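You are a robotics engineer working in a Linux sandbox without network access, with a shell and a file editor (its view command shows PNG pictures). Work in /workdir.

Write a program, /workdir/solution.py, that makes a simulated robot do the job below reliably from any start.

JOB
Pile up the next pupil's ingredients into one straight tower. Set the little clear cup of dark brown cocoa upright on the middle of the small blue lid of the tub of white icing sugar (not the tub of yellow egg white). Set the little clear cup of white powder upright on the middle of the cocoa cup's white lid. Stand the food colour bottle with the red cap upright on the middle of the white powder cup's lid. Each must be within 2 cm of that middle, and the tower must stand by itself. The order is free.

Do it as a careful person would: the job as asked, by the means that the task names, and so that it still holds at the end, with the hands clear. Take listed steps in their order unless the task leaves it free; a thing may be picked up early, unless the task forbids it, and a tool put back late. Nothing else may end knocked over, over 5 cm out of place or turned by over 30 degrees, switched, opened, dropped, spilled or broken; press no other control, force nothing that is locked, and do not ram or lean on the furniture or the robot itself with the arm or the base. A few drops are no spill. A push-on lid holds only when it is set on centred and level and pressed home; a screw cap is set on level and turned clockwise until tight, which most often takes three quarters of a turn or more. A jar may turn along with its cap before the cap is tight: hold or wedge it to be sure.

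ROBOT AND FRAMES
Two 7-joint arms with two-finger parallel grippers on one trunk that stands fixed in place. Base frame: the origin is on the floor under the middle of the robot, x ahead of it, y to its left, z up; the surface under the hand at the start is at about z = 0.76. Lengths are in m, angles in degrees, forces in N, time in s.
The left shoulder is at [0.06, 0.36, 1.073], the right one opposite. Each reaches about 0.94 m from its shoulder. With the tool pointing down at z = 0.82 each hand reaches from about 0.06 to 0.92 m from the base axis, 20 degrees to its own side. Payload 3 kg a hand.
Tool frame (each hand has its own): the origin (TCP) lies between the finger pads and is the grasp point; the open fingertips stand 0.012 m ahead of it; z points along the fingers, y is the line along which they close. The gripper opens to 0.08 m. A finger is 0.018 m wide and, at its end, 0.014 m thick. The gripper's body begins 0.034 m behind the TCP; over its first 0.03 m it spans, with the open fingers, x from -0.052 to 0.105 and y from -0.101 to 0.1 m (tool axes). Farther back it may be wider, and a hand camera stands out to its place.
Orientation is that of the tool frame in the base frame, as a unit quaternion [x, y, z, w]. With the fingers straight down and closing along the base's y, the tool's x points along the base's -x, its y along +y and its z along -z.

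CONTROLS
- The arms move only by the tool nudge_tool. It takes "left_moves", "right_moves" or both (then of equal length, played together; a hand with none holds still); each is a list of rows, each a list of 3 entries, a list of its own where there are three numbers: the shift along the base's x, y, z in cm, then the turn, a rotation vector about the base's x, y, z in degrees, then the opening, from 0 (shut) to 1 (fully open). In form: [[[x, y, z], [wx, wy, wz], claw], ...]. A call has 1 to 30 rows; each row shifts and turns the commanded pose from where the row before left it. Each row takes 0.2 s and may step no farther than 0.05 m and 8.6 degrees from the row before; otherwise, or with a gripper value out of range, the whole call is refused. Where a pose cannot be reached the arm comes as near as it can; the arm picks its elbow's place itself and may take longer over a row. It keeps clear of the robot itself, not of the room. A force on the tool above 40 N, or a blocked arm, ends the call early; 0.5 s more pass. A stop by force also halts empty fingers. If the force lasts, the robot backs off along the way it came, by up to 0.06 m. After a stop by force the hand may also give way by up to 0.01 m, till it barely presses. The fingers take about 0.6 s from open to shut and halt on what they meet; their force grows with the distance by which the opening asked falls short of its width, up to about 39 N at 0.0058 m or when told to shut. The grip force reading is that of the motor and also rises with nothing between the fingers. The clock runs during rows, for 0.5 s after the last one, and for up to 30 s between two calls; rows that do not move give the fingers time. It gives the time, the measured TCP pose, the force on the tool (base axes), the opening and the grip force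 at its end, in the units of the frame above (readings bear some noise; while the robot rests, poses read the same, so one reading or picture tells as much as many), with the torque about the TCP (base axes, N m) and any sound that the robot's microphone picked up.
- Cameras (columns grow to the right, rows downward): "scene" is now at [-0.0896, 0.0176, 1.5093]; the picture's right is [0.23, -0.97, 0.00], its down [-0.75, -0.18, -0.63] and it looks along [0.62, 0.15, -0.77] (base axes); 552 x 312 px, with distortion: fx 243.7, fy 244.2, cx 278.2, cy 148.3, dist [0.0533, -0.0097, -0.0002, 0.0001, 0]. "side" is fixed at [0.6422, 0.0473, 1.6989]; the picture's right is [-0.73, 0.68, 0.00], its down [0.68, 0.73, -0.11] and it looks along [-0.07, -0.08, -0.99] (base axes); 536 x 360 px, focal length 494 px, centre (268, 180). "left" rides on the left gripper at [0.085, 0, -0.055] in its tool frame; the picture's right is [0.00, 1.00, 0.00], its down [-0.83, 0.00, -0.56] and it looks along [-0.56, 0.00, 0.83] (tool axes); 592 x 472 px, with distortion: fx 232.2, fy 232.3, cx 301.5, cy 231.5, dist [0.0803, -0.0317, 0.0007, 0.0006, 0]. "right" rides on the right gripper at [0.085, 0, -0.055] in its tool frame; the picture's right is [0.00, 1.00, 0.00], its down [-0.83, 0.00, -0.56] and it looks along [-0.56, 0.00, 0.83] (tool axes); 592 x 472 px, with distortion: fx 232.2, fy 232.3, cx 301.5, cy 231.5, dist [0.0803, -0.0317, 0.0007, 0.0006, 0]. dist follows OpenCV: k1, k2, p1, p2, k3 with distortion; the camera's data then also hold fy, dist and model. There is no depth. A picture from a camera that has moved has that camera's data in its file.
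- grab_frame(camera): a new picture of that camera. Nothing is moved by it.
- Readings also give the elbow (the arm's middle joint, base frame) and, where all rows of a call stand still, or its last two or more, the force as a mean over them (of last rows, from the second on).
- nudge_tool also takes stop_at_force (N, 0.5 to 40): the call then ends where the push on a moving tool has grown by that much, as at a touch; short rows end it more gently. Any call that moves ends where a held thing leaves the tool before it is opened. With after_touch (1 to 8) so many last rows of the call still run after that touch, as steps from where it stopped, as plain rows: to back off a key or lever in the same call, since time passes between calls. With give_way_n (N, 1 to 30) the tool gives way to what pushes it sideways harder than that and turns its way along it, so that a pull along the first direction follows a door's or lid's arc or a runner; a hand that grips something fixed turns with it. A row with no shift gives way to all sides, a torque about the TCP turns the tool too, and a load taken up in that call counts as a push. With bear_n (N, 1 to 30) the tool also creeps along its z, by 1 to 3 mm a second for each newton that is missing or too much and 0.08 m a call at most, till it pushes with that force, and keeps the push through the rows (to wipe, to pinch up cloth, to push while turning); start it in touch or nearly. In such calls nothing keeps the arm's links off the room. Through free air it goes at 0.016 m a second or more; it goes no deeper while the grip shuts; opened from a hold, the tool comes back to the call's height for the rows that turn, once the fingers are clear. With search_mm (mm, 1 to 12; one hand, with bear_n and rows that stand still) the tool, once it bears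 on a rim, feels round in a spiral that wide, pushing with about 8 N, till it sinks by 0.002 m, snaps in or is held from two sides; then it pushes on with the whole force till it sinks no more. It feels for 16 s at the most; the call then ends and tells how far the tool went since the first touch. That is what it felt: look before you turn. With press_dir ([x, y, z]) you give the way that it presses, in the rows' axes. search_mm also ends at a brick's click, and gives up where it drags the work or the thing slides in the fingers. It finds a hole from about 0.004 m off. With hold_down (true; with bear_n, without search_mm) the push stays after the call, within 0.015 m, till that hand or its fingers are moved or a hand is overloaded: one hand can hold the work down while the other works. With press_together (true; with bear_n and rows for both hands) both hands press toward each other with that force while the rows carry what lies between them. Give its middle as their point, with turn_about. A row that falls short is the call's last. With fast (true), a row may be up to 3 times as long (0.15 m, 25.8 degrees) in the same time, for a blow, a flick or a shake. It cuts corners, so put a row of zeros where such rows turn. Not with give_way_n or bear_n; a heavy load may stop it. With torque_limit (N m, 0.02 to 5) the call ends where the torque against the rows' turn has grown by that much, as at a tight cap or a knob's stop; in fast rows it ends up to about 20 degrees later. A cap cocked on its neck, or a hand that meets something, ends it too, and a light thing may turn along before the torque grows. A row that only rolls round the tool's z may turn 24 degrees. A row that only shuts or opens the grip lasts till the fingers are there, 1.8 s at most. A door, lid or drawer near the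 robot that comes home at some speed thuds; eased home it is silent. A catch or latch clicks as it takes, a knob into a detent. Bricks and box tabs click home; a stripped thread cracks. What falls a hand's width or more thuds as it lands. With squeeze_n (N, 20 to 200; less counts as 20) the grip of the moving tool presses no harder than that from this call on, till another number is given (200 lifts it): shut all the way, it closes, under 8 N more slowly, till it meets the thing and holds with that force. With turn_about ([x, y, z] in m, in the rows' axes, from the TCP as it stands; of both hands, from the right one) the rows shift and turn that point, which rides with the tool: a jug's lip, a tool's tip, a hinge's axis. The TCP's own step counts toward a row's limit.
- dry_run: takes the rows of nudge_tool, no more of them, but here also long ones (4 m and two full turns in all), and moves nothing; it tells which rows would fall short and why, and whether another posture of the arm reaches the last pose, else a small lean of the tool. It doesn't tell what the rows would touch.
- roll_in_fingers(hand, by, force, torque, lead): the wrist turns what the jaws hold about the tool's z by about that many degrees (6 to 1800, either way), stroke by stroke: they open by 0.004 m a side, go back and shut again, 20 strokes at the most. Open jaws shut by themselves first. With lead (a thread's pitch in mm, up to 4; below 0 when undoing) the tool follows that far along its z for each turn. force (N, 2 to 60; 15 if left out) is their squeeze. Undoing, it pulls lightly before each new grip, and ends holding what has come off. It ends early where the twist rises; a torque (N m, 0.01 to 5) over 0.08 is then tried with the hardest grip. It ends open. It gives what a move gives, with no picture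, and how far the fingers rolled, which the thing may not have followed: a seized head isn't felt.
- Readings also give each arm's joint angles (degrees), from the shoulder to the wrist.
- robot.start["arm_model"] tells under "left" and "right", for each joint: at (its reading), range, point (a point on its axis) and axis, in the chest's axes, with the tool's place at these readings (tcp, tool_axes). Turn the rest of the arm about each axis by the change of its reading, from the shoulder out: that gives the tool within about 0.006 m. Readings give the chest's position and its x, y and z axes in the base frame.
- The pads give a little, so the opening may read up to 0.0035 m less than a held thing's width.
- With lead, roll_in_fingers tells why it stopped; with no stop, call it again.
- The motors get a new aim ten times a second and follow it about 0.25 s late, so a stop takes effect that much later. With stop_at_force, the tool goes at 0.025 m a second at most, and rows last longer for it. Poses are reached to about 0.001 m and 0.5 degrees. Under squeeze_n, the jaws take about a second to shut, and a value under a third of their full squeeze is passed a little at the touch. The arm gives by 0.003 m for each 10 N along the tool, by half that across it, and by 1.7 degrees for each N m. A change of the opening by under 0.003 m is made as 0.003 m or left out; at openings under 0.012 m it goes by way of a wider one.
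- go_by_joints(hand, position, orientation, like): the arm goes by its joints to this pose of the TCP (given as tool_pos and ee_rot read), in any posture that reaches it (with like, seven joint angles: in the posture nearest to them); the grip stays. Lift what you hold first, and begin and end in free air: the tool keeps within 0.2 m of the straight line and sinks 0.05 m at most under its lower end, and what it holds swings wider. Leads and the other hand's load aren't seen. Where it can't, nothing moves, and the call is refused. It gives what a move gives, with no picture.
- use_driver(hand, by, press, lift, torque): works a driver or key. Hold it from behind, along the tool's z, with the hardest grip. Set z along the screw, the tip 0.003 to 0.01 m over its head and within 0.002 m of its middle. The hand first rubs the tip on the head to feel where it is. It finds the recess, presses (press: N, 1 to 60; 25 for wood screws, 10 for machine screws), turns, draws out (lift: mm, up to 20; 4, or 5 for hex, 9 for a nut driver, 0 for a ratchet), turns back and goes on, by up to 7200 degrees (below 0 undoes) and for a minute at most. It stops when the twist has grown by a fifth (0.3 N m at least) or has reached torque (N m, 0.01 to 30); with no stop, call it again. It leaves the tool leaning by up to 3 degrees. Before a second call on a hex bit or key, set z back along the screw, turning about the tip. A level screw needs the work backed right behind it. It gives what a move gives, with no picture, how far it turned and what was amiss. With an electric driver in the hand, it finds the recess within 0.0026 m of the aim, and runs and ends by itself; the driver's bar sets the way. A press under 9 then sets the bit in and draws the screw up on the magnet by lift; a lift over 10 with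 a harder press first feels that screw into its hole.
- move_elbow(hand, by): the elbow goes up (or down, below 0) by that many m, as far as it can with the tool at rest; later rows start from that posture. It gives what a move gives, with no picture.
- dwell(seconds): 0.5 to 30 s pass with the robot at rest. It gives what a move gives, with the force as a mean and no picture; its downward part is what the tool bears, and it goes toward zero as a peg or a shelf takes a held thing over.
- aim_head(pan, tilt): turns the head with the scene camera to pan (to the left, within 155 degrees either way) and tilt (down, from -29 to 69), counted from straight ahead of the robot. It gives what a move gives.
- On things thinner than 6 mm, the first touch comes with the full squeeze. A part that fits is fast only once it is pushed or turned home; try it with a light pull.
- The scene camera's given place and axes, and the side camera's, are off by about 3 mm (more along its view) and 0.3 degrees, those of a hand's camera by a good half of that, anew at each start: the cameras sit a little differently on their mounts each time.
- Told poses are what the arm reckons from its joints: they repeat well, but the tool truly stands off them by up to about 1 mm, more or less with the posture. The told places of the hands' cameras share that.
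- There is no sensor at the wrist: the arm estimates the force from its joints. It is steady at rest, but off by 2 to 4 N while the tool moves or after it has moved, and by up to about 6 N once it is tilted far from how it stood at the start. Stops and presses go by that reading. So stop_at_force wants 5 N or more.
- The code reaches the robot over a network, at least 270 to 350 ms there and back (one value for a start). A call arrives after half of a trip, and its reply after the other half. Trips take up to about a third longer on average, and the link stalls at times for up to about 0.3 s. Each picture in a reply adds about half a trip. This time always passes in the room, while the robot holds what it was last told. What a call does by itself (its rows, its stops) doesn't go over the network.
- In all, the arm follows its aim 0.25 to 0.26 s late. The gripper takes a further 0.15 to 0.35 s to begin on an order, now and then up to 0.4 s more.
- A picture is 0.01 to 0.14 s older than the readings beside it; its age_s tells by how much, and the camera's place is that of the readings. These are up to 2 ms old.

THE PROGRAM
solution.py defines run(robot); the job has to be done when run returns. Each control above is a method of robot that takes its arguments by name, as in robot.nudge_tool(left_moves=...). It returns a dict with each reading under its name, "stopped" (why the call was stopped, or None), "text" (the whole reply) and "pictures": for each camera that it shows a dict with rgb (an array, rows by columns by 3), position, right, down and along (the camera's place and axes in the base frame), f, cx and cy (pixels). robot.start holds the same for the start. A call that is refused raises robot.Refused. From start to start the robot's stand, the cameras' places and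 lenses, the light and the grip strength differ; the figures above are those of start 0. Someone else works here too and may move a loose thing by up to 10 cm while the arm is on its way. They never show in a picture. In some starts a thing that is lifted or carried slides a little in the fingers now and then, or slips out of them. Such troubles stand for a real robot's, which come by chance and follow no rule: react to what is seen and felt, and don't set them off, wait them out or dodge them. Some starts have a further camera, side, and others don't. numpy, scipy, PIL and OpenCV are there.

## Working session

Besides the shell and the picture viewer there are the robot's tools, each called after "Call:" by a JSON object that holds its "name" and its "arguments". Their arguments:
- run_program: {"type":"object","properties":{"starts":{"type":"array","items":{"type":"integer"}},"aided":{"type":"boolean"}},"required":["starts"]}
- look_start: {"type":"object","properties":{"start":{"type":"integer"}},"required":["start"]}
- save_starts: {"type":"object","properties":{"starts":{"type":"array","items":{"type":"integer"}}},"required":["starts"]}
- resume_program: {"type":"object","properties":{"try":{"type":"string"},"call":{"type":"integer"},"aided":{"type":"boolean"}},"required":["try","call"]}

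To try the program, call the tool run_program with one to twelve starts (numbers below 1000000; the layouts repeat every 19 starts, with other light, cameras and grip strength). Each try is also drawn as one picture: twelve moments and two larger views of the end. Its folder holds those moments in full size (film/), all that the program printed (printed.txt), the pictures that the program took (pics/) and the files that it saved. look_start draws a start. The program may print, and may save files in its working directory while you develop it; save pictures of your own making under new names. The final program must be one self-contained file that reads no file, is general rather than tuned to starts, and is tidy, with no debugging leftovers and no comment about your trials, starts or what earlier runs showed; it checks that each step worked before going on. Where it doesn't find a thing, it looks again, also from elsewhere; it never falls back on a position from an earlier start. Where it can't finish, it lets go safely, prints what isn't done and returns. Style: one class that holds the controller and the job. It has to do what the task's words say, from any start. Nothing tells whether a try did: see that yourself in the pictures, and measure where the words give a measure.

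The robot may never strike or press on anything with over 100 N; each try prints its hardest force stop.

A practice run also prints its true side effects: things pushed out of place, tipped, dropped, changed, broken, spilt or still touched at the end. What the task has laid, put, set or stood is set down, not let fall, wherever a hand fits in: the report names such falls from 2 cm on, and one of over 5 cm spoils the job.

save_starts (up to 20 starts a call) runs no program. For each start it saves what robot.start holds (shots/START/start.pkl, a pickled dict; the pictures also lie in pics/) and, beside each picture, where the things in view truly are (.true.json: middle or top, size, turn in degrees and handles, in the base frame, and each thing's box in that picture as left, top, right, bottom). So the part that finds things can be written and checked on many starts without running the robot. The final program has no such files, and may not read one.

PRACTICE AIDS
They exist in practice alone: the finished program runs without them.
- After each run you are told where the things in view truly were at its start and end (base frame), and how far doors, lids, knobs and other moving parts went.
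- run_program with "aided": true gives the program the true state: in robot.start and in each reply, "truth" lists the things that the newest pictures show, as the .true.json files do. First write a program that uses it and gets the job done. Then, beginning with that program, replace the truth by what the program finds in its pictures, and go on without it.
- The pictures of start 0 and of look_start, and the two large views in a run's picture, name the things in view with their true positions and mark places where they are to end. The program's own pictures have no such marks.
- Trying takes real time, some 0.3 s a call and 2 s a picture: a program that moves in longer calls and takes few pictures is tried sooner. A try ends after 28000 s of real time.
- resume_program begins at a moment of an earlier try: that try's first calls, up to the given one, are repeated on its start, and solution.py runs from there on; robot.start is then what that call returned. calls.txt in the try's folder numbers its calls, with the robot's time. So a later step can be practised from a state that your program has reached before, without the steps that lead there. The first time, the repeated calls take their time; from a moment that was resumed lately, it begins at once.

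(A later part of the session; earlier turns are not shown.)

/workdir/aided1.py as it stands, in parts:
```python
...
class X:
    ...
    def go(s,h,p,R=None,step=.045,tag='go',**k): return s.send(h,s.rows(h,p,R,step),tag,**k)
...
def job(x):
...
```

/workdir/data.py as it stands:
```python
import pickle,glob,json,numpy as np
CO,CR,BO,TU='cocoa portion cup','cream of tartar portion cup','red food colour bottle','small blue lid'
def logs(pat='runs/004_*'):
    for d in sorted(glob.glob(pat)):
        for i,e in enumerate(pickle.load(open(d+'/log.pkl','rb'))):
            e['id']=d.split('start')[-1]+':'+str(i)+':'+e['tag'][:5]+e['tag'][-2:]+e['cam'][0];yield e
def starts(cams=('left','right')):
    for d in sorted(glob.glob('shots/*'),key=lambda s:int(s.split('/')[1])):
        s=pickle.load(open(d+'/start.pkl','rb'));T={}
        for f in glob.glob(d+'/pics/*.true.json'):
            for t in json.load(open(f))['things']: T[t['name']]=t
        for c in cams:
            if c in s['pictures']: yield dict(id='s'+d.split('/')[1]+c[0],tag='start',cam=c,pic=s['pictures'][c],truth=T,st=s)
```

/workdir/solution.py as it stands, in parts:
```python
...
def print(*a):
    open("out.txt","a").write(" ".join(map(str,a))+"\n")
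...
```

View /workdir/v/a.png

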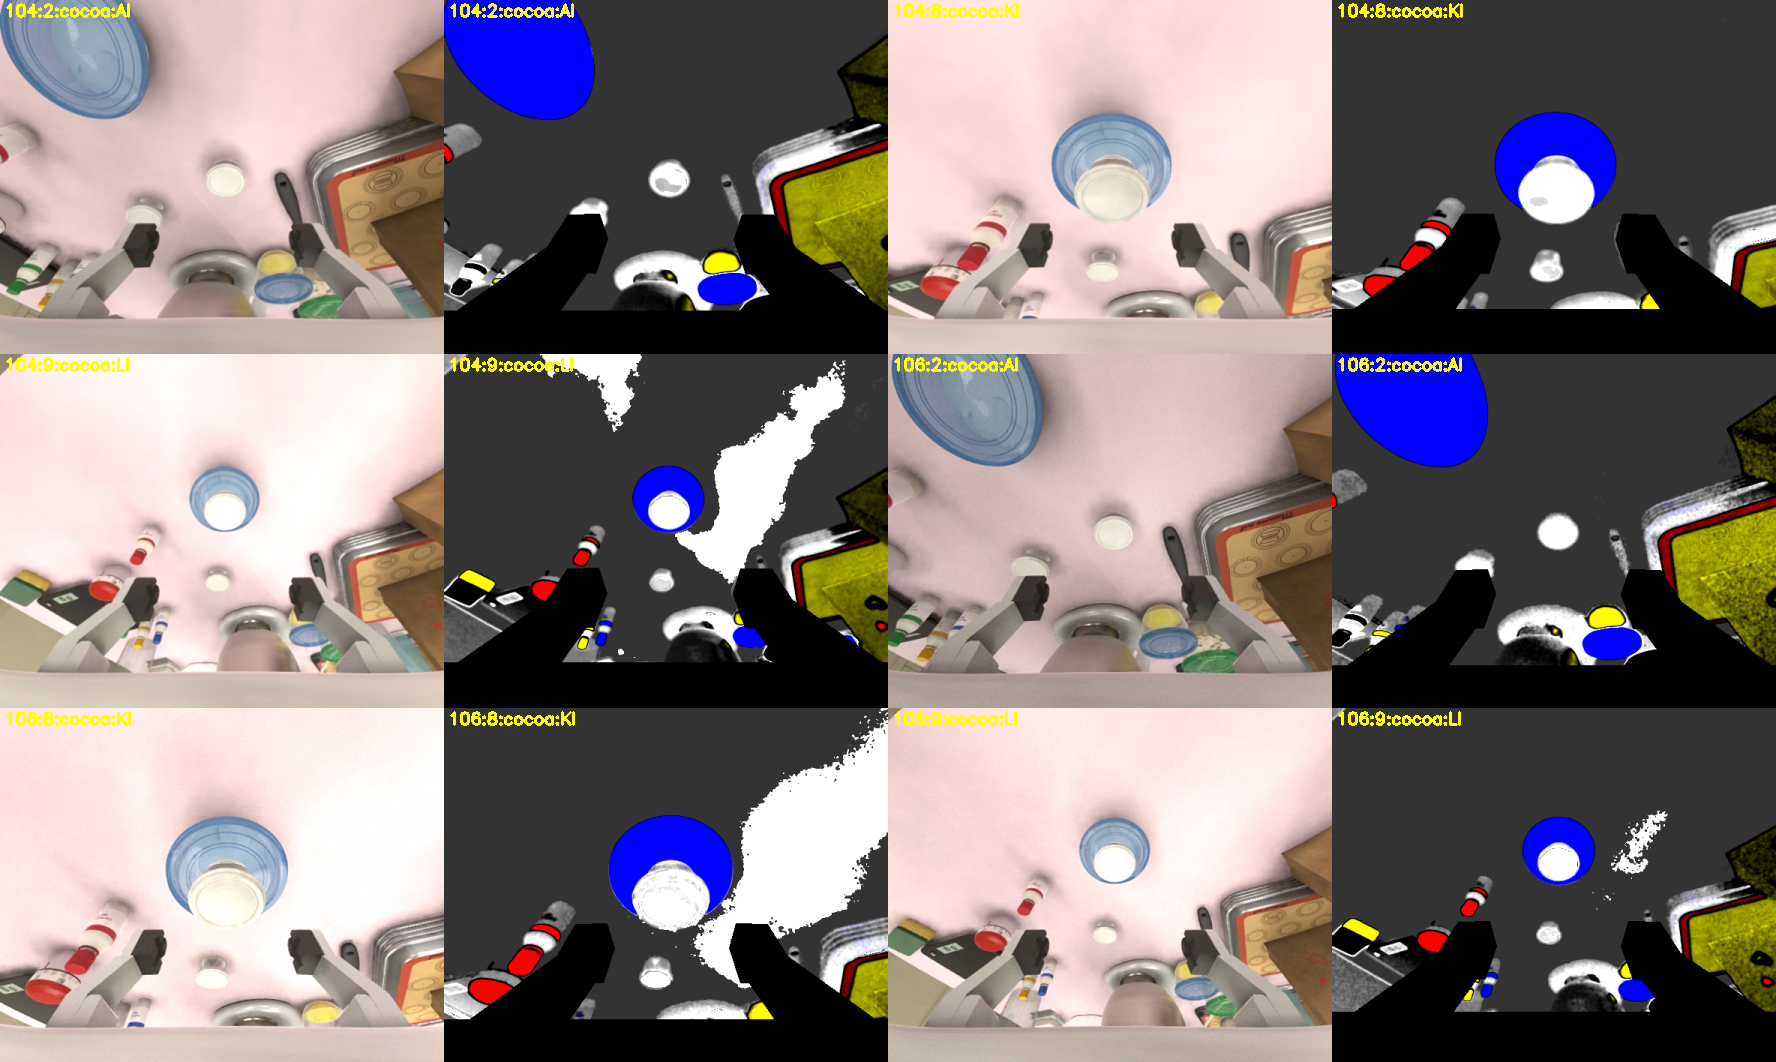

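Create /workdir/main.py:
```python
"""Stacks the cocoa cup, the white powder cup and the red-capped bottle on the icing sugar tub.

The job goes in rounds: look over the table, check the tower, fetch the next thing and set it
down by touch. A step that fails ends its round, and the next round looks from elsewhere.

A pose is [x, y, z, yaw, tilt, roll] in m and degrees. With all angles at zero the fingers point
down and the hand's camera is on the robot's side; a positive tilt swings the fingers forward.
The place of a thing is that of its foot, the middle of its underside.
"""
from types import SimpleNamespace

import cv2
import numpy as np
from scipy.ndimage import map_coordinates
from scipy.spatial.transform import Rotation

UP = np.array([0.0, 0.0, 1.0])
FINGERS_DOWN = Rotation.from_quat([0, 1, 0, 0])
SHOULDERS = {"left": np.array([0.06, 0.36]), "right": np.array([0.06, -0.36])}
FULL_OPENING = 0.08
REACH = 0.92
PARK_X, PARK_Y, PARK_Z = 0.39, 0.39, 1.08

TABLE = 0.76
TUB_HEIGHT = 0.059
WORK_MIDDLE, WORK_HALF = np.array([0.64, 0.0, TABLE]), 0.44
OFF_MIDDLE = 0.012  # A thing farther than this from the middle of its lid is set again.
MOST_SLIDE = 0.008  # A thing that has slid farther in the fingers is put back and taken anew.
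ROUNDS = 18

# Each outlook is a pose for the look over the table and a swing for the closer looks.
OUTLOOKS = [([0.56, -0.08, 1.07, 10, 0, 0], 0), ([0.50, 0.03, 1.07, 15, 0, 0], 20),
            ([0.56, -0.25, 1.07, 5, 0, 0], -20), ([0.42, -0.10, 1.07, 5, -10, 0], 35),
            ([0.60, -0.05, 1.02, 15, 5, 0], -35)]

# Points on the underside of the open hand, with a margin, in the tool frame.
HAND_POINTS = np.array(
    [(x, y, -0.03) for x in np.arange(-0.06, 0.116, 0.0125) for y in np.arange(-0.11, 0.111, 0.0125)
     if x < 0.045 or abs(y) < 0.036]
    + [(x, side * y, z) for x in (-0.012, 0, 0.012) for y in (0.04, 0.05, 0.06)
       for z in (0.008, -0.01) for side in (-1, 1)])

# The colour maps of a picture. BARE is the tablecloth, OPEN the cloth or a blue lid.
WHITE, BLUE, RED, YELLOW, BARE, OPEN, LIGHT = range(7)


def ring(profile, angles):
    """Points at each (radius, height) round a thing's axis; angle 0 faces the camera."""
    cos, sin = np.cos(np.radians(angles)), np.sin(np.radians(angles))
    return np.vstack([np.stack(np.broadcast_arrays(r * cos, r * sin, z), -1) for r, z in profile])


def rim(edges, angles, side):
    """Points just inside (-1) or outside (1) a lid's outline: its top edge far, its low edge near."""
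    radius, z = (np.interp(np.cos(np.radians(angles)), [-0.4, 0.5], ends) for ends in zip(*edges))
    return ring([(radius + side * gap, z) for gap in (0.0015, 0.003, 0.005)], angles)


# A shape has parts (points, colour map, value wanted there) and the least score that counts.
ALL_ROUND, FAR_SIDE = np.arange(5, 360, 10), np.arange(55, 310, 10)
FRONT, BACK = np.arange(-60, 61, 30), np.arange(120, 241, 30)
TUB_LID, CUP_LID = [(0.0508, 0.061), (0.0538, 0.054)], [(0.0263, 0.031), (0.0284, 0.026)]
CAP_FLANKS = [(ring([(0.012, 0.074), (0.015, 0.074), (0.012, 0.082), (0.015, 0.082)], [angle]), RED, 0)
              for angle in (90, 270)]
SHOULDER = (ring([(0.0155, 0.055), (0.014, 0.058)], FRONT), WHITE, 1)
TUB = SimpleNamespace(least=0.56, parts=[
    (rim(TUB_LID, ALL_ROUND, -1), BLUE, 1),
    (rim(TUB_LID, ALL_ROUND, 1), BLUE, 0),
    (ring([(0.045, 0.015), (0.045, 0.03)], FRONT), YELLOW, 0)])
CUP = SimpleNamespace(least=0.28, parts=[
    (ring([(0.008, 0.031), (0.018, 0.031)], ALL_ROUND[::4]), WHITE, 1),
    (rim(CUP_LID, FAR_SIDE, -1), WHITE, 1),
    *[(rim(CUP_LID, sector, 1), WHITE, 0) for sector in np.array_split(FAR_SIDE, 3)],
    (ring([(0.04, 0.03), (0.05, 0.03)], FAR_SIDE), OPEN, 1)])
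BOTTLE = SimpleNamespace(least=0.33, parts=[
    (np.vstack([ring([(0.01, 0.073), (0.01, 0.08)], FRONT),
                ring([(0.005, 0.086), (0.0075, 0.086)], BACK)]), RED, 1),
    (ring([(0.0105, 0.086), (0.0135, 0.086)], BACK), RED, 0),
    SHOULDER, *CAP_FLANKS])
LYING_BOTTLE = SimpleNamespace(least=0.3, parts=[
    (ring([(0.01, 0.073), (0.01, 0.078), (0.01, 0.083)], FRONT), RED, 1),
    (ring([(0.016, 0.045)], FRONT), RED, 1),
    (ring([(0.016, 0.003), (0.016, 0.008)], FRONT), BARE, 0),
    (ring([(0.02, z) for z in (0.005, 0.015, 0.025, 0.05)], [90, 270]), BARE, 1),
    SHOULDER, *CAP_FLANKS])
BOTTLE_RADIUS = 0.016

# The things in their order from below. A cup is held just under its lid, the bottle by its cap.
PORTION_CUP = dict(shape=CUP, height=0.030, grip=0.0178, widths=(0.046, 0.062), squeeze=20)
COCOA = SimpleNamespace(name="the cocoa cup", **PORTION_CUP)
POWDER = SimpleNamespace(name="the white powder cup", **PORTION_CUP)
COLOUR = SimpleNamespace(name="the red food colour bottle", shape=BOTTLE, height=0.086, grip=0.078,
                         widths=(0.017, 0.023), squeeze=35)
THINGS = [COCOA, POWDER, COLOUR]


class TowerBuilder:
    """The controller and the job. A step that fails raises RuntimeError."""

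    def __init__(self, robot):
        self.robot = robot
        self.readings = dict(robot.start)
        self.hand = "right"
        self.aims = {hand: self.measured(hand) for hand in SHOULDERS}
        self.claws = {hand: 1.0 for hand in SHOULDERS}
        self.tint_counts = {hand: np.zeros((200, 200)) for hand in SHOULDERS}
        self.views = []  # The pictures of this round.
        self.swing = 0
        self.held = None
        self.tub = None
        self.laid = 0  # The most things that can be on the tower.
        self.done = 0  # The things that were seen in their place.
        self.offsets = np.zeros((len(THINGS) + 1, 3))  # Of each lid's middle from the tub's.

    # ---------------------------------------------------------------- the job

    def build(self):
        setbacks = 0
        self.attempt(self.clear_hands)
        for _ in range(ROUNDS):
            if not self.attempt(self.play_round, *OUTLOOKS[setbacks % len(OUTLOOKS)]):
                setbacks += 1
            if self.done == len(THINGS):
                break
        if not any(self.attempt(self.clear_hands) for _ in range(3)):
            print("Not done: the hands could not be cleared.")
        for thing in THINGS[self.done:]:
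            print(f"Not done: {thing.name} was not seen in its place on the tower.")
        if self.done == len(THINGS):
            print("The tower stands.")

    def attempt(self, step, *arguments):
        try:
            step(*arguments)
        except (RuntimeError, self.robot.Refused) as trouble:
            print(f"Setback: {trouble}")
            return False
        return True

    def play_round(self, viewpoint, swing):
        self.put_back()
        self.views, self.swing = [], swing
        self.use("right")
        self.travel(np.array(viewpoint, float))
        overview = self.look()
        self.tub = self.locate(overview, TUB, WORK_MIDDLE, WORK_HALF, "the icing sugar tub")
        foot = self.check_tower()
        if self.done == len(THINGS):
            return
        thing = THINGS[self.done]
        if foot is None:
            foot = self.find_bottle(overview) if thing is COLOUR else self.find_cup(overview, thing)
        self.pick(thing, foot)
        self.place()

    def clear_hands(self):
        self.put_back()
        for self.hand in sorted(SHOULDERS, key=lambda hand: hand != self.hand):
            self.park()

    def seat(self, level):
        """The middle of the lid that the thing of this level is to stand on."""
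        height = TUB_HEIGHT + sum(thing.height for thing in THINGS[:level])
        return self.tub + self.offsets[level] + height * UP

    def check_tower(self):
        """Counts the things in their place; returns the top one's foot if it is off the middle."""
        if not self.laid:
            return None
        self.use(self.hand_for(self.tub))
        behind = 0.02 if THINGS[self.laid - 1] is COLOUR else -0.045
        self.travel(self.vantage(self.tub, behind, self.safe_height(), -5))
        view = self.look()
        self.tub = self.locate(view, TUB, self.tub, 0.03, "the tub under the tower")
        tops = [(score, level, foot) for level in range(self.laid)
                for score, foot in self.find(view, THINGS[level].shape, self.seat(level), 0.036)]
        if not tops:
            self.done = 0
            return None
        _, self.done, foot = max(tops, key=lambda top: top[0])
        if np.linalg.norm(foot - self.seat(self.done)) > OFF_MIDDLE:
            print(f"Setting {THINGS[self.done].name} again: it is off the middle.")
            return foot
        self.done += 1
        self.offsets[self.done, :2] = (foot - self.tub)[:2]
        return None

    def find_cup(self, overview, thing):
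        """While both cups are on the table, the cocoa is the one with the darker content."""
        feet = [foot for _, foot in self.find(overview, CUP, WORK_MIDDLE, WORK_HALF, count=5)
                if not self.behind_tower(overview, foot)]
        if thing is POWDER and feet:
            return feet[0]
        cups = []
        for foot in feet:
            cups += self.inspect_cup(foot)
            if len(cups) == 2:
                (dark, cocoa), (light, _) = sorted(cups, key=lambda cup: cup[0])
                if not light - dark > 0.08:
                    raise RuntimeError("the two cups look alike")
                return cocoa
        raise RuntimeError(f"{thing.name} is not in sight")

    def behind_tower(self, view, foot):
        """Whether a lid seen at this place is really the one on top of the tower."""
        lid, top = foot + COCOA.height * UP, self.seat(self.done)
        sight = view["position"] - lid
        return np.linalg.norm(lid + sight * (top - lid)[2] / sight[2] - top) < 0.04

    def inspect_cup(self, foot):
        """Looks at a cup's wall from low down; returns [(its brightness, the foot)] or []."""
        def blocked(swing):
            eye = self.vantage(foot, 0.3, TABLE + 0.17, 0, swing)[:3]
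            across = np.cross(eye - foot, UP) / 0.3
            lines = [np.linspace(foot, eye, 30)[4:18] + gap * across for gap in (-0.025, 0, 0.025)]
            return self.clutter(np.vstack(lines)) + abs(swing) / 20

        swing = min((0, -20, 20, -40, 40), key=blocked)
        self.travel(self.vantage(foot, 0.2, self.safe_height(), 10, swing))
        view = self.look()
        cups = []
        for _, foot in self.find(view, CUP, foot, 0.02):
            wall = [self.read(view, ring([(0.021, z)], np.arange(-45, 46, 15)), LIGHT, foot)
                    for z in (0.002, 0.005, 0.008, 0.011)]
            cups.append((np.min(wall) / self.read(view, CUP.parts[0][0], LIGHT, foot)[0], foot))
        return cups

    def find_bottle(self, overview):
        """Returns the foot of the standing bottle; one that has fallen over is stood up first."""
        standing = self.find(overview, BOTTLE, WORK_MIDDLE, WORK_HALF)
        lying = self.find_lying(overview, WORK_MIDDLE, WORK_HALF)
        if lying and not (standing and standing[0][0] > lying[0][0]):
            print(f"Standing up {COLOUR.name}: it lies on its side.")
            return self.stand_up(lying[0][1])
        if not standing:
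            raise RuntimeError(f"{COLOUR.name} is not in sight")
        return standing[0][1]

    def stand_up(self, cap):
        """Takes the lying bottle by its cap, turns it a quarter and sets it on a free spot."""
        self.use(self.hand_for(cap))
        self.travel(self.vantage(cap, 0.0, self.safe_height() + 0.03, -10))
        cap, heading = self.locate_lying(cap, 0.03)
        yaws = [(heading + slack, abs(slack)) for slack in (0, -8, 8, -16, 16)]
        grasp = self.choose([(self.pose(cap, (yaw + 180) % 360 - 180, -35), cost) for yaw, cost in yaws])
        self.travel(self.at_height(grasp, cap[2] + 0.07))
        grasp[:3] = self.locate_lying(cap, 0.012)[0] + 0.002 * UP
        self.grip(COLOUR, grasp)
        self.lift()
        spots = [np.array([x, y, TABLE]) for x in np.arange(0.44, 0.66, 0.04) for y in np.arange(-0.3, 0.31, 0.05)]
        goal = self.choose([(self.pose(spot + COLOUR.grip * UP, self.heading(spot), 55),
                             30 * np.linalg.norm(spot - cap) + self.clutter(spot + ring([(0.03, 0.01)], ALL_ROUND)))
                            for spot in spots])
        self.cross(goal)
        self.set_down(goal)
        return self.at_height(goal, TABLE)[:3]

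    def pick(self, thing, foot):
        self.use(self.hand_for(foot))
        self.travel(self.vantage(foot, 0.06, foot[2] + thing.height + 0.14, 10))
        foot = self.locate(self.look(), thing.shape, foot, 0.024, thing.name)
        grasp = self.choose([(self.pose(foot + thing.grip * UP, self.heading(foot) + turn, tilt),
                              abs(turn) / 15 + tilt / 10)
                             for turn in range(-90, 91, 15) for tilt in (0, 10, 20)])
        self.travel(self.at_height(grasp, foot[2] + thing.height + 0.035))
        foot = self.locate(self.look(), thing.shape, foot, 0.012, thing.name)
        grasp[:2] = foot[:2]
        self.grip(thing, grasp)
        if thing is COLOUR:
            feet = self.grid(foot, 0.008, 0.0005)
            seen = feet[self.match(self.look(), BOTTLE, feet).argmax()]
            tool = self.measured()
            self.held.foot_in_tool = self.orientation(tool).inv().apply(seen - tool[:3])
        self.lift()

    def grip(self, thing, grasp):
        self.move(self.at_height(grasp, self.aims[self.hand][2]))
        if self.move(grasp, step=0.006, touch=8):
            raise RuntimeError(f"the hand met something on its way down to {thing.name}")
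        self.require_at(grasp)
        self.set_claw([0.0], squeeze_n=thing.squeeze)
        if not thing.widths[0] < self.opening() < thing.widths[1]:
            raise RuntimeError(f"the fingers did not close on {thing.name}")
        self.held = SimpleNamespace(thing=thing, origin=grasp, width=self.opening(), slide=0.0, foot_in_tool=None)

    def lift(self):
        for height, step in ((self.held.origin[2] + 0.015, 0.005), (self.safe_height(), 0.015)):
            self.move(self.at_height(self.held.origin, max(height, self.aims[self.hand][2])), step)
            self.check_hold()
            if self.held.slide > MOST_SLIDE:
                raise RuntimeError(f"{self.held.thing.name} slid in the fingers")

    def check_hold(self, view=None):
        """Makes sure that the thing is still held, and sees how far the bottle has slid."""
        held = self.held
        if not self.gripping():
            raise RuntimeError(f"{held.thing.name} slipped out of the fingers")
        if held.foot_in_tool is not None:
            tool, slides = self.measured(), np.arange(-0.004, 0.024, 0.0005)
            feet = tool[:3] + self.orientation(tool).apply(held.foot_in_tool) - np.outer(slides, UP)
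            scores = self.match(view or self.look(), BOTTLE, feet)
            if scores.max() < 0.1:
                raise RuntimeError(f"{held.thing.name} is not seen upright between the fingers")
            held.slide = slides[scores.argmax()]

    def place(self):
        grip, tilt = self.held.thing.grip * UP, self.held.origin[4]
        goal = self.choose([(self.pose(self.seat(self.done) + grip, self.heading(self.tub) + turn, tilt),
                             abs(turn) / 5) for turn in range(-45, 46, 15)])
        for _ in range(3):
            self.cross(goal)
            view = self.look()
            self.check_hold(view)
            self.tub = self.locate(view, TUB, self.tub, 0.12, "the tub under the hand")
            goal[:3] = self.seat(self.done) + grip
            if np.linalg.norm((goal - self.measured())[:2]) < 0.01:
                self.laid = max(self.laid, self.done + 1)
                self.set_down(goal)
                return
        raise RuntimeError("the hand does not get over the tub")

    def set_down(self, goal):
        """Lowers the held thing till it touches and lets go. A touch at an odd height is felt again."""
        expected = goal[2] + self.held.slide
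        over = self.at_height(goal, self.aims[self.hand][2])
        self.move(over)
        self.require_at(over)
        self.move(self.at_height(goal, min(expected + 0.008, over[2])), step=0.004, touch=8)
        felt = expected
        for _ in range(4):
            touched = self.move(self.at_height(goal, expected - 0.01), step=0.001, touch=5)
            if not self.gripping():
                raise RuntimeError(f"{self.held.thing.name} slipped out on the way down")
            height = self.measured()[2]
            if not touched or height > expected + 0.022:
                break
            if abs(height - felt) < 0.0025:
                self.release()
                return
            felt = height
            self.move(self.at_height(goal, height + 0.005), step=0.003)
        raise RuntimeError(f"no footing was felt for {self.held.thing.name}")

    def release(self):
        """Eases the grip so that nothing is flicked over, opens and rises clear."""
        claw = self.opening() / FULL_OPENING
        self.set_claw([claw + 0.02, claw + 0.02, claw + 0.06])
        self.set_claw([claw + 0.18, claw + 0.3, 1.0])
        self.held = None
        self.rise()

    def put_back(self):
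        """Frees the hand after a setback: a thing that is still held goes back where it was."""
        if self.held and self.gripping():
            self.cross(self.held.origin)
            self.set_down(self.held.origin)
        elif self.claws[self.hand] < 1:
            self.release()

    # ---------------------------------------------------------------- choosing poses

    @staticmethod
    def pose(position, yaw, tilt):
        return np.array([*position, yaw, tilt, 0.0])

    @staticmethod
    def at_height(pose, z):
        return np.array([*pose[:2], z, *pose[3:]])

    @staticmethod
    def orientation(pose):
        return Rotation.from_euler("ZYX", pose[..., 3:] * [1, -1, 1], degrees=True) * FINGERS_DOWN

    @staticmethod
    def hand_for(point):
        """The right hand, unless the point is far for it and nearer to the left one."""
        left, right = (np.linalg.norm(point[:2] - SHOULDERS[hand]) for hand in ("left", "right"))
        return "left" if right > max(left, 0.72) else "right"

    def heading(self, point):
        x, y = point[:2] - SHOULDERS[self.hand]
        return np.degrees(np.arctan2(y, x))

    def vantage(self, point, behind, z, tilt, swing=0):
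        """A pose that faces a point from some way behind it."""
        yaw = self.heading(point) + self.swing + swing
        x, y = point[:2] - behind * np.array([np.cos(np.radians(yaw)), np.sin(np.radians(yaw))])
        return self.pose([x, y, z], yaw, tilt)

    def safe_height(self):
        """The height at which the hand and its load pass over the bottles and the tower."""
        tallest = max(COLOUR.height, TUB_HEIGHT + sum(thing.height for thing in THINGS[:self.laid]))
        return TABLE + tallest + 0.035 + (self.held.thing.grip if self.held else 0.018)

    def clutter(self, points):
        """How many of the points no picture of this round shows free, with bare cloth behind them."""
        free = np.fmax.reduce([self.sample(view, points, BARE) for view in self.views])
        return np.sum(1 - np.nan_to_num(free))

    def choose(self, options):
        """Of (pose, cost) options, the reachable one with the least cost, clutter and stretch."""
        def total(option):
            pose, cost = option
            axes = self.orientation(pose)
            points = pose[:3] + axes.apply(HAND_POINTS)
            wrist = pose[:2] - axes.apply([0, 0, 0.18])[:2]
            stretch = max(0.0, np.linalg.norm(wrist - SHOULDERS[self.hand]) - 0.765)
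            return cost + self.clutter(points[points[:, 2] < TABLE + 0.125]) + stretch / 0.004

        for pose, _ in sorted(options, key=total)[:20]:
            over = self.at_height(pose, max(pose[2], self.safe_height()))
            rows = self.rows(self.aims[self.hand], over, 12) + self.rows(over, pose, 3)
            if "fall short" not in self.robot.dry_run(**{f"{self.hand}_moves": rows})["text"]:
                return pose
        raise RuntimeError(f"the {self.hand} hand does not reach the place")

    # ---------------------------------------------------------------- moving

    def measured(self, hand=None):
        hand = hand or self.hand
        turn = Rotation.from_quat(self.readings[f"{hand}_ee_rot"]) * FINGERS_DOWN.inv()
        return np.array([*self.readings[f"{hand}_tool_pos"], *turn.as_euler("ZYX", degrees=True) * [1, -1, 1]])

    def opening(self):
        return self.readings[f"{self.hand}_gripper_width"]

    def gripping(self):
        return self.opening() > self.held.width - 0.004 and self.readings[f"{self.hand}_grasp_force"] > 8

    def is_at(self, pose):
        here = self.measured()
        turn = self.orientation(here) * self.orientation(pose).inv()
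        return np.linalg.norm((here - pose)[:3]) < 0.004 and np.degrees(turn.magnitude()) < 2

    def require_at(self, pose):
        if not self.is_at(pose):
            raise RuntimeError(f"the {self.hand} hand fell short of its aim")

    def rows(self, start, goal, count):
        poses = np.linspace(start, goal, count + 1)
        shifts = np.diff(poses[:, :3], axis=0) * 100
        turns = (self.orientation(poses[1:]) * self.orientation(poses[:-1]).inv()).as_rotvec(degrees=True)
        return [[shift.tolist(), turn.tolist(), self.claws[self.hand]] for shift, turn in zip(shifts, turns)]

    def nudge(self, rows, **options):
        self.readings.update(self.robot.nudge_tool(**{f"{self.hand}_moves": rows}, **options))
        return self.readings["stopped"]

    def move(self, goal, step=0.045, touch=None):
        """Goes straight to a pose, `step` m a row. With `touch` (N) it tells whether it was stopped."""
        start = self.aims[self.hand]
        count = int(max(np.linalg.norm((goal - start)[:3]) / step, np.linalg.norm((goal - start)[3:]) / 7)) + 1
        rows, stopped = self.rows(start, goal, count), None
        while rows and not stopped:
            stopped = self.nudge(rows[:30], **({"stop_at_force": touch} if touch else {}))
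            rows = rows[30:]
        self.aims[self.hand] = goal.copy() if not stopped and self.is_at(goal) else self.measured()
        if stopped and not touch:
            raise RuntimeError(stopped)
        return bool(stopped)

    def set_claw(self, claws, **options):
        claws = [min(1.0, claw) for claw in claws]
        self.claws[self.hand] = claws[-1]
        if self.nudge([[[0, 0, 0], [0, 0, 0], claw] for claw in claws], **options):
            self.aims[self.hand] = self.measured()

    def rise(self):
        here = self.aims[self.hand]
        if here[2] < self.safe_height() - 0.002:
            self.move(self.at_height(here, self.safe_height()), step=0.015)

    def cross(self, goal):
        """Goes over the things on the table to above a pose."""
        if not self.is_at(self.at_height(goal, self.measured()[2])):
            self.rise()
            self.move(self.at_height(goal, max(goal[2], self.safe_height())), 0.025 if self.held else 0.045)

    def travel(self, goal):
        """Brings the empty hand to a pose; from its parking place it first goes sideways."""
        if self.is_at(self.parking()):
            self.move(self.pose([PARK_X, goal[1], PARK_Z], 0, 0))
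        self.cross(goal)
        if not self.is_at(goal):
            self.move(goal, step=0.03)

    def parking(self):
        return self.pose([PARK_X, np.copysign(PARK_Y, SHOULDERS[self.hand][1]), PARK_Z], 0, 0)

    def park(self):
        """Draws the hand back toward the robot and then to its own side."""
        if not self.is_at(self.parking()):
            self.cross(self.pose([PARK_X, self.aims[self.hand][1], PARK_Z], 0, 0))
            self.move(self.parking())

    def use(self, hand):
        if hand != self.hand:
            self.park()
            self.hand = hand

    # ---------------------------------------------------------------- seeing

    def look(self):
        """Takes a picture with the working hand and adds its colour maps."""
        self.readings.update(self.robot.grab_frame(camera=self.hand))
        view = dict(self.readings["pictures"][self.hand])
        rgb = cv2.GaussianBlur(np.asarray(view["rgb"], np.float32), (0, 0), 1.0)
        hidden = self.hand_mask(view)
        green, blue = self.tints(rgb, hidden)
        light = rgb.mean(2) / np.median(rgb[~hidden])

        def ramp(value, none, full):
            return np.clip((value - none) / (full - none), 0, 1)

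        maps = np.empty((7, *hidden.shape), np.float32)
        maps[WHITE] = (ramp(green, 0.01, 0.07) * ramp(green, 0.2, 0.14) * ramp(abs(blue - 0.03), 0.2, 0.1)
                       * ramp(light, 0.25, 0.4))
        maps[BLUE] = ramp(blue, 0.08, 0.24) * ramp(green, 0.25, 0.15)
        maps[RED] = ramp(green, -0.07, -0.25)
        maps[YELLOW] = ramp(green, 0.1, 0.2) * ramp(blue, -0.2, -0.4)
        maps[BARE] = ramp(np.hypot(green, blue / 2), 0.05, 0.025)
        maps[OPEN] = np.maximum(maps[BARE], maps[BLUE])
        maps[LIGHT] = light
        maps[:, hidden] = np.nan
        view["maps"] = maps
        self.views.append(view)
        return view

    def hand_mask(self, view):
        """The pixels that the hand's own fingers and body cover."""
        tool, inner = self.measured(), self.opening() / 2
        tip = [(inner + y, z) for y in (-0.001, 0.016) for z in (-0.007, 0.013)]
        link = [(inner + 0.002, -0.003), (inner + 0.014, -0.003), (inner + 0.014, -0.036), (inner + 0.038, -0.036)]

        def pixels(points):
            return np.stack(self.project(view, tool[:3] + self.orientation(tool).apply(points)), -1).astype(np.int32)

        mask = np.zeros(np.shape(view["rgb"])[:2], np.uint8)
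        for outline in (tip, link):
            for side in (-1, 1):
                corners = [(x, side * y, z) for x in (-0.011, 0.011) for y, z in outline]
                cv2.fillConvexPoly(mask, cv2.convexHull(pixels(corners)), 1)
        mask[pixels([0.023, 0, -0.034])[1]:] = 1
        return mask > 0

    def tints(self, rgb, hidden):
        """How much greener and bluer each pixel is than the tablecloth, the camera's commonest colour."""
        log, clipped = np.log(rgb + 8), rgb > 250
        plain = log[~hidden & ~clipped.any(2) & (rgb.min(2) > 50)]
        counts = self.tint_counts[self.hand]
        counts += np.histogram2d(*(plain[:, ::2] - plain[:, 1:2]).T, bins=200, range=[(-0.5, 0.5)] * 2)[0]
        peak = np.unravel_index(cv2.GaussianBlur(counts, (0, 0), 2).argmax(), counts.shape)
        log = log - np.insert((np.array(peak) - 99.5) / 200, 1, 0)
        # A clipped channel is at least as bright as the others; where green is clipped, all is white.
        log = np.maximum(log, np.where(clipped, np.inf, log).min(2, keepdims=True).clip(max=6))
        r, g, b = np.moveaxis(log, -1, 0)
        return np.where(clipped[..., 1], 0.08, g - (r + b) / 2), np.where(clipped[..., 1], 0.03, b - r)

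    @staticmethod
    def project(view, points):
        axes = np.array([view["right"], view["down"], view["along"]])
        x, y, z = np.moveaxis((points - view["position"]) @ axes.T, -1, 0)
        x, y = x / np.maximum(z, 1e-6), y / np.maximum(z, 1e-6)
        k1, k2, p1, p2, k3 = view.get("dist", np.zeros(5))
        r2 = np.minimum(x * x + y * y, 2.5)
        scale = 1 + r2 * (k1 + r2 * (k2 + r2 * k3))
        x, y = (x * scale + 2 * p1 * x * y + p2 * (r2 + 2 * x * x),
                y * scale + 2 * p2 * x * y + p1 * (r2 + 2 * y * y))
        return view["f"] * x + view["cx"], view.get("fy", view["f"]) * y + view["cy"]

    def sample(self, view, points, colour):
        """A colour map's values at points in the room; NaN where the picture doesn't show them."""
        column, row = self.project(view, points)
        return map_coordinates(view["maps"][colour], [row, column], order=1, cval=np.nan)

    def read(self, view, points, colour, feet, axes=UP):
        """The mean of a colour map over a shape's points, for each of the shape's places."""
        feet = np.atleast_2d(feet)
        axes = np.broadcast_to(axes, feet.shape)
        sides = np.cross(axes, view["position"] - feet)
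        sides /= np.linalg.norm(sides, axis=1, keepdims=True) + 1e-9
        values = self.sample(view, feet[:, None] + points @ np.stack([np.cross(sides, axes), sides, axes], 1), colour)
        seen = np.isfinite(values).sum(1)
        return np.where(seen > 0.55 * len(points), np.nansum(values, 1) / np.maximum(seen, 1), np.nan)

    def match(self, view, shape, feet, axes=UP):
        """Scores from 0 to 1. The first part has to be in sight; others that aren't cost a little."""
        fits = [1 - abs(wanted - self.read(view, points, colour, feet, axes))
                for points, colour, wanted in shape.parts]
        return np.nan_to_num(fits[0]) * np.prod(np.nan_to_num(fits[1:], nan=0.7), axis=0)

    @staticmethod
    def grid(middle, half, step):
        """A level square of places, as far as they are in reach."""
        steps = np.arange(-half, half + step / 2, step)
        places = middle + np.stack(np.broadcast_arrays(steps[:, None], steps, 0.0), -1).reshape(-1, 3)
        distances = [np.linalg.norm(places[:, :2] - shoulder, axis=1) for shoulder in SHOULDERS.values()]
        return places[np.minimum(*distances) < REACH + 0.01 * (half < 0.01)]

    def find(self, view, shape, middle, half, count=1):
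        """The best (score, foot) of an upright shape within a square, best first."""
        points, colour, _ = shape.parts[0]
        feet = self.grid(middle, half, 0.004)
        feet = feet[self.read(view, points[::len(points) // 8], colour, feet) > 0.4]
        scores, found = self.match(view, shape, feet), []
        while len(feet) and len(found) < count + 2:
            foot = feet[scores.argmax()]
            apart = np.linalg.norm(feet - foot, axis=1) > 0.04
            feet, scores = feet[apart], scores[apart]
            for step in (0.001, 0.0003):
                near = self.grid(foot, 4 * step, step)
                fine = self.match(view, shape, near)
                foot = near[fine.argmax()]
            found.append((fine.max(), foot))
        return sorted((hit for hit in found if hit[0] > shape.least), key=lambda hit: -hit[0])[:count]

    def locate(self, view, shape, middle, half, name):
        found = self.find(view, shape, middle, half)
        if not found:
            raise RuntimeError(f"{name} is not where it was looked for")
        return found[0][1]

    def find_lying(self, view, middle, half):
        """Looks for the bottle on its side; returns [(score, its cap, the cap's heading)] or []."""
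        caps = self.grid(self.at_height(middle, TABLE + BOTTLE_RADIUS), half, 0.003)
        caps, headings = caps[self.sample(view, caps, RED) > 0.6], np.arange(0, 360, 6)
        if not len(caps):
            return []
        for _ in range(2):
            turns = np.radians(np.tile(headings, len(caps)))
            axes = np.stack([np.cos(turns), np.sin(turns), 0 * turns], 1)
            caps = np.repeat(caps, len(headings), axis=0)
            scores = self.match(view, LYING_BOTTLE, caps - COLOUR.grip * axes, axes)
            cap, heading = caps[scores.argmax()], np.degrees(turns[scores.argmax()])
            caps, headings = self.grid(cap, 0.003, 0.0005), heading + np.arange(-6, 7)
        return [(scores.max(), cap, heading)] if scores.max() > LYING_BOTTLE.least else []

    def locate_lying(self, cap, half):
        found = self.find_lying(self.look(), cap, half)
        if not found:
            raise RuntimeError(f"{COLOUR.name} does not lie where it was looked for")
        return found[0][1:]


def run(robot):
    TowerBuilder(robot).build()
```

```text
New file created successfully at /workdir/main.py
```

```bash
cd /workdir && cat > off.py <<'E'
import numpy as np,cv2,os,collections,importlib
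import main as M
from main import *
from data import *
GAIN=float(os.environ.get('GAIN',1));NOISE=float(os.environ.get('NOISE',0));BLUR=float(os.environ.get('BLUR',0))
class Fake:
    Refused=KeyError
    def __init__(s,e): s.start=e['st'];s.e=e
    def grab_frame(s,camera):
        p=dict(s.e['pic']);im=p['rgb'].astype(np.float32)
        if BLUR: im=cv2.GaussianBlur(im,(0,0),BLUR)
        p['rgb']=np.clip(im*GAIN+np.random.randn(*im.shape)*NOISE,0,255)
        return {**s.e['st'],'pictures':{camera:p}}
    def dry_run(s,**k): return {'text':'ok'}
B={}
def ev(e):
    k=e['id'].split(':')[0]
    if k not in B: B.clear();B[k]=TowerBuilder(Fake(e))
    b=B[k];b.robot.e=e;b.hand=e['cam'];return b,b.look()
E
cat > z10.py <<'E'
from off import *
import time
for e in list(logs('runs/005*'))+list(logs('runs/004_start10[0-3]'))+list(starts(('right',))):
    if not(e['tag'][:5]=='lying' or e['tag'] in('survey','low','start','lost') or e['tag'] in(BO+':A',CR+':L')): continue
    b,v=ev(e);LYING_BOTTLE.least=BOTTLE.least=0
    t=time.time();ly=b.find_lying(v,WORK_MIDDLE,WORK_HALF);t=time.time()-t;st=b.find(v,BOTTLE,WORK_MIDDLE,WORK_HALF)
    print(e['id'].ljust(18),'standing',st and (round(float(st[0][0]),2),st[0][1][:2].round(3).tolist()),'lying',ly and (round(float(ly[0][0]),2),ly[0][1][:2].round(3).tolist(),round(ly[0][2])),'%.1fs'%t)
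E
python z10.py
```

```text
103:0:surveeyr     standing (0.66, [0.601, -0.17]) lying (0.05, [0.757, 0.429], 180) 0.2s
103:10:lying:Ar    standing (0.11, [0.58, -0.185]) lying (0.35, [0.621, -0.191], 329) 0.2s
103:11:lying:Br    standing (0.2, [0.592, -0.168]) lying (0.62, [0.622, -0.19], 329) 0.1s
103:12:lying:Br    standing (0.03, [0.6, -0.206]) lying (0.69, [0.622, -0.192], 329) 0.2s
104:0:surveeyr     standing (0.68, [0.552, -0.119]) lying (0.0, [0.598, -0.104], 11) 0.2s
104:11:lying:Ar    standing (0.13, [0.544, -0.131]) lying (0.55, [0.579, -0.119], 18) 0.1s
104:12:lying:Br    standing (0.05, [0.543, -0.111]) lying (0.83, [0.577, -0.12], 19) 0.1s
104:13:lying:Br    standing (0.14, [0.552, -0.147]) lying (0.69, [0.578, -0.119], 18) 0.2s
2:0:surveeyr       standing (0.69, [0.651, -0.121]) lying (0.06, [0.776, -0.257], 220) 0.2s
2:1:lying:Ar       standing [] lying (0.71, [0.566, -0.07], 141) 0.2s
2:2:lying:Br       standing [] lying (0.9, [0.568, -0.071], 140) 0.0s
2:3:lying:Br       standing (0.05, [0.561, -0.099]) lying (0.81, [0.567, -0.071], 141) 0.2s
100:0:surveeyr     standing (0.68, [0.552, -0.123]) lying [] 0.1s
100:1:lowowr       standing (0.87, [0.551, -0.123]) lying (0.17, [0.639, -0.317], 88) 0.2s
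100:17:cream:Lr    standing (0.91, [0.551, -0.123]) lying (0.07, [0.653, -0.276], 66) 0.0s
100:18:red f:Ar    standing (0.66, [0.552, -0.122]) lying (0.0, [0.596, -0.099], 31) 0.2s
101:0:surveeyr     standing (0.57, [0.648, -0.12]) lying (0.0, [0.694, -0.124], 357) 0.1s
101:1:lowowr       standing (0.82, [0.648, -0.121]) lying (0.16, [0.735, -0.317], 91) 0.2s
101:17:cream:Lr    standing (0.88, [0.647, -0.12]) lying (0.05, [0.679, -0.146], 322) 0.0s
101:18:red f:Ar    standing (0.65, [0.649, -0.121]) lying (0.0, [0.693, -0.103], 22) 0.2s
102:0:surveeyr     standing (0.68, [0.602, -0.121]) lying (0.0, [0.713, -0.26], 15) 0.2s
102:1:lowowr       standing (0.95, [0.602, -0.121]) lying (0.16, [0.691, -0.311], 48) 0.2s
102:17:cream:Lr    standing (0.94, [0.602, -0.123]) lying (0.01, [0.63, -0.148], 315) 0.0s
102:18:red f:Ar    standing (0.78, [0.603, -0.12]) lying (0.0, [0.647, -0.102], 22) 0.2s
103:0:surveeyr     standing (0.66, [0.601, -0.17]) lying (0.0, [0.712, -0.315], 10) 0.1s
103:1:lowowr       standing (0.82, [0.6, -0.17]) lying (0.16, [0.683, -0.357], 37) 0.2s
103:17:cream:Lr    standing (0.81, [0.6, -0.169]) lying (0.21, [0.706, -0.321], 100) 0.1s
103:18:red f:Ar    standing (0.69, [0.6, -0.17]) lying (0.0, [0.647, -0.155], 18) 0.2s
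103:23:loststr     standing (0.6, [0.603, -0.173]) lying [] 0.2s
103:24:red f:Ar    standing (0.7, [0.602, -0.174]) lying (0.0, [0.647, -0.159], 17) 0.2s
103:29:loststr     standing (0.63, [0.604, -0.178]) lying (0.03, [0.74, 0.442], 318) 0.1s
103:30:red f:Ar    standing (0.65, [0.603, -0.179]) lying (0.0, [0.647, -0.164], 16) 0.2s
s0r                standing (0.67, [0.596, -0.17]) lying (0.0, [0.625, -0.125], 49) 0.1s
s1r                standing (0.67, [0.549, -0.117]) lying (0.0, [0.864, 0.271], 142) 0.1s
s2r                standing (0.47, [0.652, -0.121]) lying (0.22, [0.729, -0.089], 198) 0.2s
s3r                standing (0.53, [0.603, -0.119]) lying (0.0, [0.863, 0.258], 145) 0.1s
s4r                standing (0.68, [0.601, -0.17]) lying (0.0, [0.84, 0.207], 36) 0.2s
s5r                standing (0.6, [0.551, -0.117]) lying (0.0, [0.879, 0.268], 143) 0.1s
s6r                standing (0.51, [0.65, -0.122]) lying (0.0, [0.69, -0.11], 8) 0.2s
s7r                standing (0.69, [0.602, -0.121]) lying (0.0, [0.839, 0.257], 153) 0.2s
s8r                standing (0.64, [0.601, -0.173]) lying (0.0, [0.661, -0.318], 86) 0.1s
s9r                standing (0.68, [0.552, -0.12]) lying (0.0, [0.596, -0.1], 27) 0.2s
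s10r               standing (0.64, [0.651, -0.123]) lying (0.08, [0.719, -0.085], 240) 0.2s
s11r               standing (0.78, [0.604, -0.119]) lying (0.0, [0.632, -0.078], 60) 0.2s
s12r               standing (0.73, [0.6, -0.168]) lying (0.0, [0.622, -0.126], 59) 0.2s
s13r               standing (0.69, [0.547, -0.118]) lying (0.0, [0.552, -0.072], 85) 0.1s
s14r               standing (0.66, [0.65, -0.12]) lying (0.0, [0.694, -0.101], 18) 0.2s
s15r               standing (0.54, [0.602, -0.121]) lying (0.0, [0.645, -0.095], 30) 0.1s
s16r               standing (0.74, [0.603, -0.119]) lying (0.0, [0.64, -0.091], 37) 0.2s
s17r               standing (0.58, [0.601, -0.121]) lying (0.0, [0.644, -0.108], 20) 0.2s
s18r               standing (0.67, [0.602, -0.118]) lying (0.0, [0.639, -0.09], 37) 0.1s
s19r               standing (0.6, [0.599, -0.171]) lying (0.0, [0.645, -0.152], 28) 0.1s
```

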